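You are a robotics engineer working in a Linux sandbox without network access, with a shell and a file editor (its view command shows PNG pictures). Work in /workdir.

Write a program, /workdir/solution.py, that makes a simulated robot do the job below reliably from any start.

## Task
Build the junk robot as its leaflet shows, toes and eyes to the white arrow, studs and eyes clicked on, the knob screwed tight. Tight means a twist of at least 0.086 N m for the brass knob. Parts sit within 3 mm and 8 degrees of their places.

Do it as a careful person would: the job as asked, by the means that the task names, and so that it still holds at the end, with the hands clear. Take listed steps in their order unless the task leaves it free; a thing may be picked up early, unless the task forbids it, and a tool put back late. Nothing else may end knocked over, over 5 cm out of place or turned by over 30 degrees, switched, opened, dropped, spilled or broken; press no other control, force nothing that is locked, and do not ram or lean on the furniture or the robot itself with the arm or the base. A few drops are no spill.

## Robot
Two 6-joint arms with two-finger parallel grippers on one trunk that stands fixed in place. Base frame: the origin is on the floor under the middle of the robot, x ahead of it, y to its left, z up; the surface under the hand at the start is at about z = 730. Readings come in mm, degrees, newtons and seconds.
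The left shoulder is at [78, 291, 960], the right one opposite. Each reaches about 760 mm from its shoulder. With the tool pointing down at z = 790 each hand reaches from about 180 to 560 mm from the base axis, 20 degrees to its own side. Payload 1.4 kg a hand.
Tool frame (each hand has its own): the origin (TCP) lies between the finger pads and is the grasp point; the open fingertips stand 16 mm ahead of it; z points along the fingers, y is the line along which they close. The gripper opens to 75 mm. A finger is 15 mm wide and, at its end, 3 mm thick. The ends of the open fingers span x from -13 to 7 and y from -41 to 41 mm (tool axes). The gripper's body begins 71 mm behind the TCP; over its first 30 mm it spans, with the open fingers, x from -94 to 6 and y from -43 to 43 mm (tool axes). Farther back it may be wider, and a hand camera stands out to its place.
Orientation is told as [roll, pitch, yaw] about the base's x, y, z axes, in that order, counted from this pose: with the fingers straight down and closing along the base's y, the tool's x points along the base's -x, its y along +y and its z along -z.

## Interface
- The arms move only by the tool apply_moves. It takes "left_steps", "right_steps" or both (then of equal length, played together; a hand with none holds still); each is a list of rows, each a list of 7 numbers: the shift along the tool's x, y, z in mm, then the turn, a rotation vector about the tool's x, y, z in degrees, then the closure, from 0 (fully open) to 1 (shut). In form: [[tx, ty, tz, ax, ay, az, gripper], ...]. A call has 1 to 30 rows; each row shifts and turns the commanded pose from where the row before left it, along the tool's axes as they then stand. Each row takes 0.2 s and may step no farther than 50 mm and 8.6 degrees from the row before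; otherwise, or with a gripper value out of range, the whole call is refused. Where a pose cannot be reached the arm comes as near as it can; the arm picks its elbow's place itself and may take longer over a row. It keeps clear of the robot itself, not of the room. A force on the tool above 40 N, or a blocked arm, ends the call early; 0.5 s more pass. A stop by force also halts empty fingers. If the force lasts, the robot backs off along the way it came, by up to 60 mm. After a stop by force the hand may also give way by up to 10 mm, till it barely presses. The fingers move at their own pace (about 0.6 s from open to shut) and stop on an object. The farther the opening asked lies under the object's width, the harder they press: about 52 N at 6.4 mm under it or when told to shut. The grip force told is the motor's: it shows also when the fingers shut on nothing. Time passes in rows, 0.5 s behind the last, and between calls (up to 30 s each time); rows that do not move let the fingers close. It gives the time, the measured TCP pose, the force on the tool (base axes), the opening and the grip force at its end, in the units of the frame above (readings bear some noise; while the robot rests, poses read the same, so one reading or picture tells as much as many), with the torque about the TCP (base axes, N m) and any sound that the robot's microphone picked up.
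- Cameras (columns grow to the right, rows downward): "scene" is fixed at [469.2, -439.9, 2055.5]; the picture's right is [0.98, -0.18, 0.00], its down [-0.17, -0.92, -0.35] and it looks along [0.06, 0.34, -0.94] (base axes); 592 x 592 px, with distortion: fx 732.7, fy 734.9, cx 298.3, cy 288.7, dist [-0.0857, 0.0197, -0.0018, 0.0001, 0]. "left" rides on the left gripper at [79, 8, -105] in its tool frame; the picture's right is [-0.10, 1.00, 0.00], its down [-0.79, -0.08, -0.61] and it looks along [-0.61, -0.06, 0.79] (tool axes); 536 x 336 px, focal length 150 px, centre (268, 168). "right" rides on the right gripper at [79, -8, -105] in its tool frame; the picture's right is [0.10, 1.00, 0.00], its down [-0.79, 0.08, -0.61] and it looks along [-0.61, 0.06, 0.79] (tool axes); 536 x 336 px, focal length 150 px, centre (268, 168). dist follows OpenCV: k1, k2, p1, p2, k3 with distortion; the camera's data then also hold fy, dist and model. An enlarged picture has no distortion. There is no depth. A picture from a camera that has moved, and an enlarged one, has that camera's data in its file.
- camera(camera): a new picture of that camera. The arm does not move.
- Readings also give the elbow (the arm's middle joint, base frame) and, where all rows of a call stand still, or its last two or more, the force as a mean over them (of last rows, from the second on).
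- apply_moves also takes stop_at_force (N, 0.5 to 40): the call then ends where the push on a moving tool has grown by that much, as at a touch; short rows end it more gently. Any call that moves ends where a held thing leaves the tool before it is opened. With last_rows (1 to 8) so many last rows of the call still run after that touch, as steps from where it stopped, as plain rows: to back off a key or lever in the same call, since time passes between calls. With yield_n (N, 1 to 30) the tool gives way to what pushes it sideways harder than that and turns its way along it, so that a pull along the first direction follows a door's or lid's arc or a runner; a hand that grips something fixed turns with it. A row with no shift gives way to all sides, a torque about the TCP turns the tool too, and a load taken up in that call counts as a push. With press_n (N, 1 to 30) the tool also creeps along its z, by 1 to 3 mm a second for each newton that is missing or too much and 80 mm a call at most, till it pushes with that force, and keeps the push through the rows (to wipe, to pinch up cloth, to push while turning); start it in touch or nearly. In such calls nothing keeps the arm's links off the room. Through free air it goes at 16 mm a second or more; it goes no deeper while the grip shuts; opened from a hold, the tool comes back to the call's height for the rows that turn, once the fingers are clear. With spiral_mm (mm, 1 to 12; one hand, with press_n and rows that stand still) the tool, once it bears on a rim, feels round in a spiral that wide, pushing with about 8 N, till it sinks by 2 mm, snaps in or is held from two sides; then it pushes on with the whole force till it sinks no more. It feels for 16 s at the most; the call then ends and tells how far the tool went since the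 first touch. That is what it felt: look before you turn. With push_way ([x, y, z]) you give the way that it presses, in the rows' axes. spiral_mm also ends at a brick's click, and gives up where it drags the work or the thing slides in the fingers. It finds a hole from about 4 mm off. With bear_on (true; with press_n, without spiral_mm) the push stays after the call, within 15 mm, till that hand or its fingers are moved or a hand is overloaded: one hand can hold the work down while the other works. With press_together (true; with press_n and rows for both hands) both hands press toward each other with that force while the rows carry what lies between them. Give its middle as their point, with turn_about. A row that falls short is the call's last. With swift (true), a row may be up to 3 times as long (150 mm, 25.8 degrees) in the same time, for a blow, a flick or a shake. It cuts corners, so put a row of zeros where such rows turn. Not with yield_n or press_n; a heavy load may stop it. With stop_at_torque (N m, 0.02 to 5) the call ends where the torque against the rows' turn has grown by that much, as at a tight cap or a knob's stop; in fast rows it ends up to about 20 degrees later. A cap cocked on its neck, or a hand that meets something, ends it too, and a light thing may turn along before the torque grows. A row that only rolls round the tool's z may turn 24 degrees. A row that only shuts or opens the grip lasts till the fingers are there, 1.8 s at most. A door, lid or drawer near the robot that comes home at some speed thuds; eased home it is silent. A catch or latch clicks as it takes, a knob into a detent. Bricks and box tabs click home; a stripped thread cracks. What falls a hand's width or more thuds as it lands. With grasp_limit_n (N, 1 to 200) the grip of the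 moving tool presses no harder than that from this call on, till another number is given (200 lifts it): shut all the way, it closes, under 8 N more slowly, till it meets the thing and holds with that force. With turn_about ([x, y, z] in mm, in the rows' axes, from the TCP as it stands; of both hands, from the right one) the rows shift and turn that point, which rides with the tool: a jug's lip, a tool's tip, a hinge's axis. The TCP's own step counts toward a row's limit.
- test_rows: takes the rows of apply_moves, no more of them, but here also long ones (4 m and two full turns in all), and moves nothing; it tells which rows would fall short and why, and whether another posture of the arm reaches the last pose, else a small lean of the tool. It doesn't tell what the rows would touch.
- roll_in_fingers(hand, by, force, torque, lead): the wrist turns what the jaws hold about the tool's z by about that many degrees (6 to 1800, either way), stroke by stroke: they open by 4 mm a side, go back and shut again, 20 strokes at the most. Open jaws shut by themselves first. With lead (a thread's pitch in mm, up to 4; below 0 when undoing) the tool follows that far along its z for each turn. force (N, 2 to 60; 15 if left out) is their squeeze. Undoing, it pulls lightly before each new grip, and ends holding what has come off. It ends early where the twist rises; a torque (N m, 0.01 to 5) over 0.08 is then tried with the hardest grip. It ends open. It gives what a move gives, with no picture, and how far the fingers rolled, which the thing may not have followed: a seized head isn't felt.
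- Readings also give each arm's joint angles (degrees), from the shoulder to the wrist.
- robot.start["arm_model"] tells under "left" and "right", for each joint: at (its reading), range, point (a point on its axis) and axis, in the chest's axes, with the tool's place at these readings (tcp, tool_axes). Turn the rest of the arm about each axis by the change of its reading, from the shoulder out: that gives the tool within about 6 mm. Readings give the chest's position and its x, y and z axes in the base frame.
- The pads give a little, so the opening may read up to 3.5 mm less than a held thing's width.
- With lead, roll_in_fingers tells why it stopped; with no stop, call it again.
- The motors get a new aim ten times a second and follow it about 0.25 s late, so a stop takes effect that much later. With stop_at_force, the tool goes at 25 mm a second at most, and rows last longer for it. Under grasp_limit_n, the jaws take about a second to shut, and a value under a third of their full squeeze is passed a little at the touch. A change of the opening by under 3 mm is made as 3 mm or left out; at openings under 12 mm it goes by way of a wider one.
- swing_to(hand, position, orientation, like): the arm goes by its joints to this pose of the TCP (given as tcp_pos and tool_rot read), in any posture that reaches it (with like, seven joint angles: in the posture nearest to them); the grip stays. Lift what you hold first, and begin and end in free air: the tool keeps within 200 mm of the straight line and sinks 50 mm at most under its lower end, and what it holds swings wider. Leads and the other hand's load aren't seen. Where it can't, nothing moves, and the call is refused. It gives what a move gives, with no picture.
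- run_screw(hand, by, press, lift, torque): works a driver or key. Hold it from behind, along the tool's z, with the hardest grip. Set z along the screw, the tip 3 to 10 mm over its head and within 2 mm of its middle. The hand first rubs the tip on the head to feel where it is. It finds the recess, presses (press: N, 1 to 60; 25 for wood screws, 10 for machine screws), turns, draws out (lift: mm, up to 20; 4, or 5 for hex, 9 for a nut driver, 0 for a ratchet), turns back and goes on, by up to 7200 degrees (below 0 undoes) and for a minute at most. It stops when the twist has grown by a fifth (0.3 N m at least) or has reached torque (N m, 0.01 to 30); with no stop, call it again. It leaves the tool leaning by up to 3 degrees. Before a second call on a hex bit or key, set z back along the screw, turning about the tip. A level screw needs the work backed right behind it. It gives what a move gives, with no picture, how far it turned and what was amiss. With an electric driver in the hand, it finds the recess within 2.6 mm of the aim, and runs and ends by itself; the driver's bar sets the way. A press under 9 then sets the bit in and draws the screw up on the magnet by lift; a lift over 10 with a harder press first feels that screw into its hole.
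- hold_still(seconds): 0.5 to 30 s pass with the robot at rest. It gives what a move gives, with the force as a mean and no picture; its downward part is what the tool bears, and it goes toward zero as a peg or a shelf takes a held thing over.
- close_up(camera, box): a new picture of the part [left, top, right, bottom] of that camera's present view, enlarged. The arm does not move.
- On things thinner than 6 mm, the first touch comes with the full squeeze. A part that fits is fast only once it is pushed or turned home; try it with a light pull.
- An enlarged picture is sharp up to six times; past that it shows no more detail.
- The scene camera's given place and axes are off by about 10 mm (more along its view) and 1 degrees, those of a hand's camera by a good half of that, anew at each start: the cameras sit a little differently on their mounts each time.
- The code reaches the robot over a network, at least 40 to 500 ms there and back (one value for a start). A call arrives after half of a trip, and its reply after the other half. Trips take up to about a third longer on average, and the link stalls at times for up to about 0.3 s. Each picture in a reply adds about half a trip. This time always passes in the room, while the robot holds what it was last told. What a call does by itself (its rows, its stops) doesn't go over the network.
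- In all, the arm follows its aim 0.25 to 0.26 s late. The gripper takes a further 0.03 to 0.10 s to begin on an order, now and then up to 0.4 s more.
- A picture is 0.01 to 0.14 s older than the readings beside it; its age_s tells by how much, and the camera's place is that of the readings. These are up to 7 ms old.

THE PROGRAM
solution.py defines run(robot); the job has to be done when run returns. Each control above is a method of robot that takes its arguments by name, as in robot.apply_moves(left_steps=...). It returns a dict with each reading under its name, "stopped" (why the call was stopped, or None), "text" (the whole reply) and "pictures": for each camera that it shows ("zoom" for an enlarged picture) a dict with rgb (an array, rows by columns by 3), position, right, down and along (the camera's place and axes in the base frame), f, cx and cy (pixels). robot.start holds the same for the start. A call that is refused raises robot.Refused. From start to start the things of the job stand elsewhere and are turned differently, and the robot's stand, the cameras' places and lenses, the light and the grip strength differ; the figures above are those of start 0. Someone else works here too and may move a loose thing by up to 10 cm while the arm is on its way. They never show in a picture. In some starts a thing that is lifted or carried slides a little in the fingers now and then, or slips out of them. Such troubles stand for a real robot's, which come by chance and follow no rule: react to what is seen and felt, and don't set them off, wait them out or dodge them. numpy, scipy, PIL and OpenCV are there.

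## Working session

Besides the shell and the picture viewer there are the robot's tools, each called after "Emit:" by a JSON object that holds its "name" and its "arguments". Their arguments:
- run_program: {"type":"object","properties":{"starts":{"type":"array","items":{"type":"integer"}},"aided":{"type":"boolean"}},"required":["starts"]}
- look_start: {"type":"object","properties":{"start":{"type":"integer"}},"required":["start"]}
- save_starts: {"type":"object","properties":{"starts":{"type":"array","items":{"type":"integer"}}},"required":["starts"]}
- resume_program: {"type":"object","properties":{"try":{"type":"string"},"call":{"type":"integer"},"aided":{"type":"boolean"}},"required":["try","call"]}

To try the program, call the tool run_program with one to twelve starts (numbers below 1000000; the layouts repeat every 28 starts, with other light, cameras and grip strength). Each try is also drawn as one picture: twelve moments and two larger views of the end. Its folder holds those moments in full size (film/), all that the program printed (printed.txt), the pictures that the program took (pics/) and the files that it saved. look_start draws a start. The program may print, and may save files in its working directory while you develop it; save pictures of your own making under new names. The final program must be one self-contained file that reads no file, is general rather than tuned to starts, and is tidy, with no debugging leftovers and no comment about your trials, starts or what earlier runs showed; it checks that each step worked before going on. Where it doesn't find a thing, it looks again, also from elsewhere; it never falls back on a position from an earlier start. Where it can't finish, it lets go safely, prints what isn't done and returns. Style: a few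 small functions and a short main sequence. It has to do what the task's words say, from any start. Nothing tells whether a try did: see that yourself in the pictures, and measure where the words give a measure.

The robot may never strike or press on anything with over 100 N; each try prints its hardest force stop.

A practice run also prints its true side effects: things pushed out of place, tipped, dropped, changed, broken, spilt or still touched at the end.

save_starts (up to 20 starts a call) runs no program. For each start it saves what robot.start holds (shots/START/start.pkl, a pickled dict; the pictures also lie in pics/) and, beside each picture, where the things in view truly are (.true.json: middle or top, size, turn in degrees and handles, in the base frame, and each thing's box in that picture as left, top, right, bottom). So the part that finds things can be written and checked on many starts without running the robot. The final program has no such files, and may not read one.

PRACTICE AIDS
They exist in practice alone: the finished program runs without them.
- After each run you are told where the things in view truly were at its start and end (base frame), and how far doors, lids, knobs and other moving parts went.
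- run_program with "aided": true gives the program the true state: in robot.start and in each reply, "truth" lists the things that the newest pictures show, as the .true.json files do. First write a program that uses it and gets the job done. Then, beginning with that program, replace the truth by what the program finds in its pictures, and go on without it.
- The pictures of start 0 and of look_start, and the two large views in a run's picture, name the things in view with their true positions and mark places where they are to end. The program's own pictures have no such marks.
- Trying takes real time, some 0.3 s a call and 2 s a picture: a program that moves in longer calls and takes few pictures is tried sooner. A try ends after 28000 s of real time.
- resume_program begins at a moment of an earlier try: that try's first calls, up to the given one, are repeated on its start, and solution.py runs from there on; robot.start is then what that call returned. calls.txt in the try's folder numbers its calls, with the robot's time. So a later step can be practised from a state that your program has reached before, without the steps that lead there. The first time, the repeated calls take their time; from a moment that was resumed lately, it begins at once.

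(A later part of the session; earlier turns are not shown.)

```bash
cd /workdir; ls; ls dev; wc -l dev/src/*
```

```text
dev
pics
runs
shots
solution.py
start0
tmp
__pycache__
aid.py
an1.py
an10.py
an2.py
an3.py
an4.py
an5.py
an6.py
an7.py
an8.py
an9.py
bigmiss.py
build.sh
cl.py
col.py
drift.py
dv.py
e_.py
ed.py
exp1.py
fit0.py
k2.py
kin.py
lab.py
lg.sh
lint.py
main.py
models.py
mont.py
mv.py
plans.sh
plot.py
rough.py
sh_all.py
sh_big.py
sh_finger.py
sh_x.py
show.py
smoke.py
sol_pipeline.py
src
src_029
src_030
stat_.py
stiff.py
t1.py
t2.py
t3.py
t4.py
t5.py
t_.py
t_exam.py
t_face.py
t_feas.py
t_find.py
t_flip.py
t_hold.py
t_limb.py
t_lm.py
t_plan.py
t_rest.py
t_work.py
t_yaw.py
topv.py
twistm.py
why.py
    97 dev/src/1_geo.py
   128 dev/src/2_shape.py
   118 dev/src/3_parts.py
   196 dev/src/4_vision.py
   277 dev/src/6_arm.py
   232 dev/src/7_cell.py
   250 dev/src/8_find.py
   373 dev/src/9a_plan.py
   301 dev/src/9b_skill.py
   339 dev/src/9c_seat.py
    63 dev/src/9d_job.py
  2374 total
```

```bash
cd /workdir/dev; cat src/1_geo.py src/2_shape.py src/3_parts.py
```

```text
"""Build the junk robot. Lengths are in mm, angles in radians, poses are 4 x 4 matrices."""
from contextlib import suppress
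from copy import copy
from functools import cache

import cv2
import numpy as np
from scipy.linalg import block_diag
from scipy.spatial import ConvexHull
from scipy.spatial.transform import Rotation

DEG = np.pi / 180
X, Y, Z = EYE = np.eye(3)
DOWN = np.diag([-1.0, 1.0, -1.0])
RANDOM = np.random.default_rng(0)


class Trouble(Exception):
    """A step did not work out."""


class Blocked(Trouble):
    """An arm cannot go where it should."""


# ---------------------------------------------------------------- geometry

def norm(v):
    return np.sqrt(np.square(v).sum(-1))


def unit(v):
    return v / (norm(v)[..., None] + 1e-12)


def rot(v):
    return cv2.Rodrigues(np.asarray(v, float))[0]


def rotvec(R):
    return Rotation.from_matrix(R).as_rotvec()


def pose(R=EYE, p=(0, 0, 0)):
    T = np.eye(4)
    T[:3, :3], T[:3, 3] = R, p
    return T


def shift(p):
    return pose(EYE, p)


def inv(T):
    return pose(T[:3, :3].T, -T[:3, 3] @ T[:3, :3])


def rigid(T):
    """T without the rounding errors that products heap up."""
    R = T[:3, :3]
    return pose(1.5 * R - 0.5 * R @ R.T @ R, T[:3, 3])


def apply(T, points):
    return np.asarray(points) @ T[:3, :3].T + T[:3, 3]


def about(centre, turn):
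    """The motion that turns by a rotation vector about a point."""
    R = rot(turn)
    return pose(R, centre - R @ centre)


def twisted(T, x):
    """T shifted by x[:3] and turned about its own origin by x[3:]."""
    return pose(rot(x[3:]) @ T[:3, :3], T[:3, 3] + x[:3])


def twist(A, B):
    """The x for which twisted(A, x) is B."""
    return np.r_[B[:3, 3] - A[:3, 3], rotvec(B[:3, :3] @ A[:3, :3].T)]


def arccos(c):
    return np.arccos(np.minimum(np.maximum(c, -1), 1))


def angle(a, b):
    return arccos((unit(a) * unit(b)).sum(-1))


def heading(v):
    return np.arctan2(v[1], v[0])


def wrap(a):
    return (a + np.pi) % (2 * np.pi) - np.pi
# ---------------------------------------------------------------- shapes

def lathe(*profile, at=(0, 0, 0), along=Z, sides=None):
    """Corners of a round piece with the profile (radius, height), ..."""
    sides = sides or 4 * int(2 * np.sqrt(round(max(r for r, h in profile))) + 1)
    t = np.arange(sides) * 2 * np.pi / sides
    ring = np.c_[np.cos(t), np.sin(t), 0 * t] @ rot(np.cross(Z, along) * np.pi / 2).T
    return np.vstack([r * ring + h * along for r, h in profile]) + at


def box(x, y, z, bevel=0.0):
    """Corners of a box with the given spans."""
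    corners = np.array([[a, b, c] for a in x for b in y for c in z], float)
    inward = np.sign(corners.mean(0) - corners) * bevel
    return np.vstack([corners + inward * (1 - keep) for keep in EYE]) if bevel else corners


class Piece:
    """A convex solid of one colour."""

    def __init__(self, colour, corners):
        self.colour, self.hull = colour, ConvexHull(corners)
        self.corners = self.hull.points
        self.planes = np.unique(self.hull.equations.round(5), axis=0)
        self.centre = (self.corners.max(0) + self.corners.min(0)) / 2
        self.half, self.radius = np.ptp(self.corners, axis=0) / 2, norm(self.corners - self.centre).max()

    def distance(self, points):
        return (points @ self.planes[:, :3].T + self.planes[:, 3]).max(1)

    def edges(self, step):
        """Rows of point, tangent and the normals of the two faces that meet there."""
        hull, normal = self.hull, self.hull.equations[:, :3]
        f, k = np.nonzero(hull.neighbors > np.arange(len(normal))[:, None])
        g = hull.neighbors[f, k]
        a, b = (self.corners[hull.simplices[f, (k + i) % 3]] for i in (1, 2))
        count = np.ceil(norm(b - a) / step).astype(int) * ((normal[f] * normal[g]).sum(1) < 1 - 1e-6)
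        e = np.repeat(np.arange(len(f)), count)
        t = (np.arange(len(e)) - (np.cumsum(count) - count)[e] + 0.5) / count[e]
        return np.c_[a[e] + (b - a)[e] * t[:, None], unit(b - a)[e], normal[f[e]], normal[g[e]]]

    def skin(self, step):
        """Rows of point and normal, spread over the surface."""
        faces = self.corners[self.hull.simplices]
        area = norm(np.cross(faces[:, 1] - faces[:, 0], faces[:, 2] - faces[:, 0])) / 2
        f = RANDOM.choice(len(area), int(area.sum() / step ** 2) + 1, p=area / area.sum())
        share = RANDOM.dirichlet([1, 1, 1], len(f))
        return np.c_[(faces[f] * share[..., None]).sum(1), self.hull.equations[f, :3]]


class Shape:
    """A union of convex pieces, with samples of its edges and its surface."""

    def __init__(self, *pieces, step=1.0, crease=0.5, berth=0.0):
        self.pieces, self.crease, self.berth = [Piece(*p) for p in pieces], crease, berth
        self.colours = np.array([COLOURS[p.colour] for p in self.pieces])
        self.edges = self.outside([p.edges(step)[:0 if p.colour == "coil" else None] for p in self.pieces])
        self.skin = self.outside([p.skin(1.5 * step) for p in self.pieces])
        self.corners = np.vstack([p.corners for p in self.pieces])
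        self.centre = (self.corners.max(0) + self.corners.min(0)) / 2
        self.radius = norm(self.corners - self.centre).max()
        points = np.vstack([self.edges[:, :3], self.skin[:, :3]])
        self.cloud = points[np.unique(points // (4 * step), axis=0, return_index=True)[1]]

    def outside(self, samples):
        rows = np.vstack([np.c_[s, np.full(len(s), k)] for k, s in enumerate(samples)])
        for piece in self.pieces:
            rows = rows[piece.distance(rows[:, :3]) > -0.02]
        return RANDOM.permutation(rows)

    def hides(self, eye, rays, lengths):
        """Which of the rays from the eye meet the shape before their end."""
        hidden = np.zeros(len(rays), bool)
        for piece in self.pieces:
            i = np.flatnonzero(passes(eye, rays, lengths, piece.centre, piece.radius) & ~hidden)
            if len(i):
                slope = rays[i] @ piece.planes[:, :3].T + 1e-12
                t = -(piece.planes[:, :3] @ eye + piece.planes[:, 3] + 0.04) / slope
                enter, out = np.where(slope < 0, t, -1e9).max(1), np.where(slope > 0, t, 1e9).min(1)
                hidden[i] = (enter < out) & (enter < lengths[i]) & (enter > 0)
        return hidden


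def passes(eye, rays, lengths, centre, radius):
    t = rays @ (centre - eye)
    return ((centre - eye) @ (centre - eye) - t * t < radius ** 2) & (t - radius < lengths) & (t + radius > 0)


class Body:
    """A shape (or a camera) at a pose, which is None while unknown. It moves along with its carrier."""

    def __init__(self, shape, T, berth=0.0):
        self.shape, self.local, self.carrier = shape, T, None
        self.berth = berth + (shape.berth if shape else 0)

    @property
    def T(self):
        return self.carrier.T @ self.local if self.carrier else self.local

    @T.setter
    def T(self, T):
        self.local = rigid(inv(self.carrier.T) @ T) if self.carrier else T

    @property
    def centre(self):
        return apply(self.T, self.shape.centre)

    def attach(self, carrier):
        T, self.carrier = self.T, carrier
        self.T = T

    def rides(self, other):
        return self is other or bool(self.carrier) and self.carrier.rides(other)


def clearance(movers, obstacles, enough=15.0):
    """The least distance between two sets of bodies, less their berths; never more than enough."""
    centres = np.array([b.centre for b in obstacles])
    radii = np.array([b.shape.radius + b.berth for b in obstacles])
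    for a in movers:
        for n in np.flatnonzero(norm(centres - a.centre) - radii < a.shape.radius + a.berth + enough):
            small, large = sorted((a, obstacles[n]), key=lambda b: b.shape.radius)
            points, berth = apply(inv(large.T) @ small.T, small.shape.cloud), small.berth + large.berth
            for piece in large.shape.pieces:
                near = points[(abs(points - piece.centre) < piece.half + enough + berth).all(1)]
                if len(near):
                    enough = min(enough, piece.distance(near).min() - berth)
    return enough
# Red over green and blue over green (as logarithms, the board being neutral), their slack, least and most brightness.
COLOURS = {"teal": (-0.45, -0.03, 0.07, -1.4, -0.1), "steel": (0.02, -0.04, 0.06, -1.2, 0.8),
           "brass": (0.2, -0.62, 0.06, -1.3, 0.7), "copper": (0.5, -0.45, 0.06, -1.3, 0.6),
           "blue": (-0.36, 0.38, 0.1, -1.4, 0.3), "iron": (0.08, -0.055, 0.035, -1.4, -0.4),
           "white": (0.035, -0.065, 0.025, -0.6, 0.8), "cream": (0.05, -0.13, 0.025, -0.9, 0.7),
           "wood": (0.18, -0.27, 0.04, -1.0, 0.5), "red": (0.82, -0.04, 0.08, -1.5, 0.2),
           "dark": (0, 0, 9, -9, -0.6), "finger": (0.02, -0.04, 0.1, -9, -0.3), "any": (0, 0, 9, -9, 9),
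           "label": (0.09, -0.19, 0.07, -1.2, 0.7), "coil": (0, 0, 9, -9, 9)}
VAGUE = ["any", "coil"]


class Kind(Shape):
    """A sort of part. Its origin is the mouth of its hole, its z runs up the hole, its front is -y.

    rests: the ways in which it can lie; grips: where the fingers can take it, as (point, width, bearings, tilt);
    plain: it has no front; marks: the small pieces that alone tell its front from its back;
    swing: by how many degrees it may be turned on its peg when it is let go.
    """

    def __init__(self, name, *pieces, marks=(), rests=(0, 90, 180), grips=(), plain=True, ends_alike=False, swing=0):
        super().__init__(*pieces, *marks)
        self.name, self.grips, self.plain, self.ends_alike = name, grips, plain, ends_alike
        self.marks, self.swing = marks and Shape(*marks), 180 if plain else swing
        self.rests = [rot(np.multiply(r if np.ndim(r) else r * Y, DEG)) for r in rests]

    def tilt(self, T):
        """How far from upright a part of this kind is at a pose."""
        return arccos(abs(T[2, 2]) if self.ends_alike else T[2, 2])

    def flipped(self, T, axis):
        return T @ about(self.pieces[0].centre, axis * np.pi)


def bore(radius, height):
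    return "dark", lathe((radius, -0.1), (radius, height + 0.1), sides=16)


def pin(colour, radius, start, end, **where):
    return colour, lathe((radius, start), (radius, end - 1.5), (radius - 1, end), sides=12, **where)


def cog(colour, radius, hole):
    tooth = np.array([[x, s * w, z] for x, w in ((radius - 3.3, 1.9), (radius, 1.05)) for s in (1, -1) for z in (0, 2.95)])
    return [(colour, lathe((8, 1), (8, 11.2), (7.2, 12))), (colour, lathe((radius - 2.8, 0), (radius - 2.8, 3))),
            bore(hole, 12), *[(colour, tooth @ rot(Z * k * np.pi / 7)) for k in range(14)]]


ALL_ROUND = None
STAND = Kind("iron stand", ("iron", lathe((62, 0), (62, 7.7), (54.8, 15.9))),
             *[pin("steel", 3, 15, 98.2, at=(x, 0, 0)) for x in (-19, 19)],
             marks=[("white", [[x, y, z] for x, y in ((-7.1, -40), (7.1, -40), (0, -50.2)) for z in (15.9, 16.1)])],
             rests=[0], grips=[((0, 0, 141), 45.8, [90])], plain=False)
SHOE = Kind("copper shoe", ("copper", lathe((11.6, 0), (12, 0.4), (12, 11.2), (11.1, 12.1))),
            ("copper", np.vstack([box((-11.5, 11.5), (-15, -7), (0, 10), 1.4)] + [
                lathe((8.5, 0), (10.5, 2), (10.5, 8.5), (9.1, 10), at=(x, -22.9, 0)) for x in (-1.8, 1.8)])),
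            bore(3.3, 12.1), rests=(0, 90, -90, 180), plain=False,
            grips=[((0, -12, 6), 24, [0]), ((0, 0, 6), 24, [-15, 15]), ((0, -10.7, 5.5), 45.4, [80, 90, 100])])
REEL = Kind("red reel", ("red", lathe((12.35, 1), (12.35, 31))), ("wood", lathe((12.95, 0), (12.95, 2.5))),
            ("wood", lathe((12.95, 29.5), (12.95, 32))), bore(3.3, 32),
            rests=(0, 90), grips=[((0, 0, 20), 26, ALL_ROUND)], ends_alike=True)
CHINA = Kind("china bead", ("cream", lathe((8.05, 0), (10.55, 2), (10.95, 5), (10.95, 9), (10.55, 12), (8.05, 14))),
             ("any", bore(3.3, 14)[1]), rests=(0, 90), grips=[((0, 0, 7), 22, ALL_ROUND)], ends_alike=True)
TIN = Kind("tea tin", ("teal", box((-36.9, 36.9), (-22, 22), (0, 61))),
           ("steel", box((-37.9, 37.9), (-22.9, 22.9), (60.1, 69.9), 1)), pin("steel", 3, 68, 164.4),
           *[pin("brass", 2.5, 35, 57, at=(0, 0, 49), along=s * X) for s in (1, -1)],
           *[pin("brass", 2.5, 68, 77, at=(x, 0, 0)) for x in (-29, 29)],
           ("label", box((-33.7, 33.7), (-22.1, 22.1), (1.8, 22.6))),
           marks=[pin("brass", 2.5, 20, 37, at=(0, 0, 42), along=-Y)],
           rests=(0, 90 * X, -75 * X), grips=[((0, 0, 110), 6, ALL_ROUND)], plain=False)
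STUD = Kind("shoulder stud", ("brass", lathe((7.45, 0), (7.45, 7.9), (6.5, 9.9), (3.8, 11.5), (0.5, 12))), bore(2.8, 5),
            grips=[((0, 0, 5), 15, ALL_ROUND)])
COG = Kind("red cog", *cog("red", 16, 2.8), rests=(0, 135, 180),
           grips=[((0, 0, 9), 16, ALL_ROUND), ((0, 0, 1), 32, ALL_ROUND)])
LIMB = Kind("spring arm", ("brass", lathe((7.9, 0), (8.7, 0.8), (8.7, 11.2), (7.9, 12))),
            ("coil", lathe((3, 7), (3, 56), at=(0, 0, 6), along=-Y)), bore(2.8, 12),
            ("brass", box((-8.7, 8.7), (-64.4, -55.4), (0.1, 11.9), 0.8)),
            *[("brass", box((s * 8.7, s * 4.3), (-75.7, -63.4), (2.2, 9.8), 0.6)) for s in (1, -1)],
            rests=(0, 90), plain=False, ends_alike=True, swing=90,
            grips=[((0, 0, 6), 17.4, [0, -20, 20, -40, 40]), ((0, -62, 6), 17.4, [0]), ((0, -30, 6), 6, [0]),
                   *[((0, -34, 6), 6, [0], tilt) for tilt in (60, 90, 120)]])
COLLAR = Kind("collar cog", *cog("brass", 16.95, 3.3), rests=(0, 135, 180),
              grips=[((0, 0, 9), 16, ALL_ROUND), ((0, 0, 1), 34, ALL_ROUND)])
HEAD = Kind("spice tin", ("cream", box((-25, 25), (-18, 18), (0, 36), 0.4)), ("any", bore(3.3, 36)[1]),
            marks=[pin("brass", 2.5, 17, 25, at=(x, 0, 23), along=-Y) for x in (-12.5, 12.5)]
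            + [("dark", box((x - 1, x + 1), (-18.1, -17), (3.6, 9.6))) for x in range(-10, 11, 4)],
            rests=(0, 90, -90, 180, -90 * X), plain=False,
            grips=[((0, 0, 24), 50, [0]), ((0, 0, 36), 36, [90]), ((0, 0, 28), 61, [-36, 36])])
EYEBALL = Kind("eye", ("white", lathe((9.5, 0), (9.5, 9), (8.5, 10))),
               ("dark", lathe((4.9, 9), (4.9, 10.1), (4.5, 10.8))), bore(2.8, 5), grips=[((0, 0, 5), 19, ALL_ROUND)])
DOME = Kind("bell dome", ("copper", lathe((21.95, 0), (21.95, 9.9), (18.75, 16.3), (12.95, 20.6), (5, 22))), bore(3.3, 22),
            grips=[((0, 0, 6), 44, ALL_ROUND)])
BLUE = Kind("blue bead", ("blue", lathe((7.05, 0), (8.7, 1.6), (9.45, 4.5), (9.45, 9.5), (8.7, 12.4), (7.05, 14))),
            bore(3.3, 14), rests=(0, 90), grips=[((0, 0, 7), 19, ALL_ROUND)], ends_alike=True)
KNOB = Kind("brass knob", ("brass", lathe((8, 4.5), (12.7, 8.3), (12.7, 16.2), (11.4, 19), (5, 21.3), (0.5, 22))),
            ("brass", lathe((6.95, 0), (6.95, 7))), bore(3.3, 5),
            rests=(0, 55, 90, 165), grips=[((0, 0, 12.5), 25.5, ALL_ROUND)])

FINGER = Shape(("finger", [[6, 0, 16], [-7, 0, 16], [5, 2.8, 16], [-6, 1.5, 16],
                           [6, 1.8, -60], [-74.3, 1.8, -60], [5, 16.3, -60], [-73.3, 3.3, -60]]),
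               ("finger", [[5, 3, -2], [-15, 1.5, -2], [5.3, 3.7, -2], [4.8, 28, -60], [5, 3, -60], [-70, 3, -60]]),
               ("finger", [[x, y, z] for x, z, thick in ((-45, -27, 3), (-95, -60, 8), (-95, -70, 8), (-20, -62, 26),
                                                         (5, -70, 28), (0, -27, 5)) for y in (2, thick)]),
               crease=-1)
HAND = Shape(("finger", box((-95, 7), (-44, 44), (-101, -63))),
             ("finger", box((-76, -12), (-32, 32), (-200, -100), 8)), step=3, berth=5)
LENS = Shape(("finger", box((-12, 12), (-12, 12), (-16, 0))), step=1, berth=9)
STALK = Shape(("finger", box((-15, 65), (-10, 10), (-122, -104))), step=2, berth=5)
WRIST = Shape(("finger", box((-32, 106), (-40, 40), (-35, 85), 12)), step=3, berth=8)
FOREARM = Shape(("finger", box((-35, 280), (-40, 40), (-10, 95), 15)), step=4, berth=8)
UPPER_ARM = Shape(("finger", box((-35, 35), (-42, 42), (-35, 300), 15)), step=4, berth=8)
BOARD_LEVEL = 742
BOARD = Shape(("any", box((-250, 250), (-165, 165), (-12, 0))), step=4)
TABLE = Shape(("any", box((-900, 900), (-900, 900), (-90, -12))), step=50)
WALL = Shape(("any", box((420, 900), (-900, 900), (-12, 900))), step=50, berth=5)
EASEL = Shape(("any", [[x, y, z] for x in (-235, 235) for y, z in ((0, 0), (200, 0), (76, 300))]), step=20, berth=5)
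TOWER = Shape(("any", lathe((60, 0), (60, 160), (15, 245))), step=4)
TRUNK = Shape(("finger", box((-200, 135), (-400, 400), (780, 900))),
              ("finger", box((-200, 40), (-120, 120), (900, 1050))), step=20, berth=31)
```

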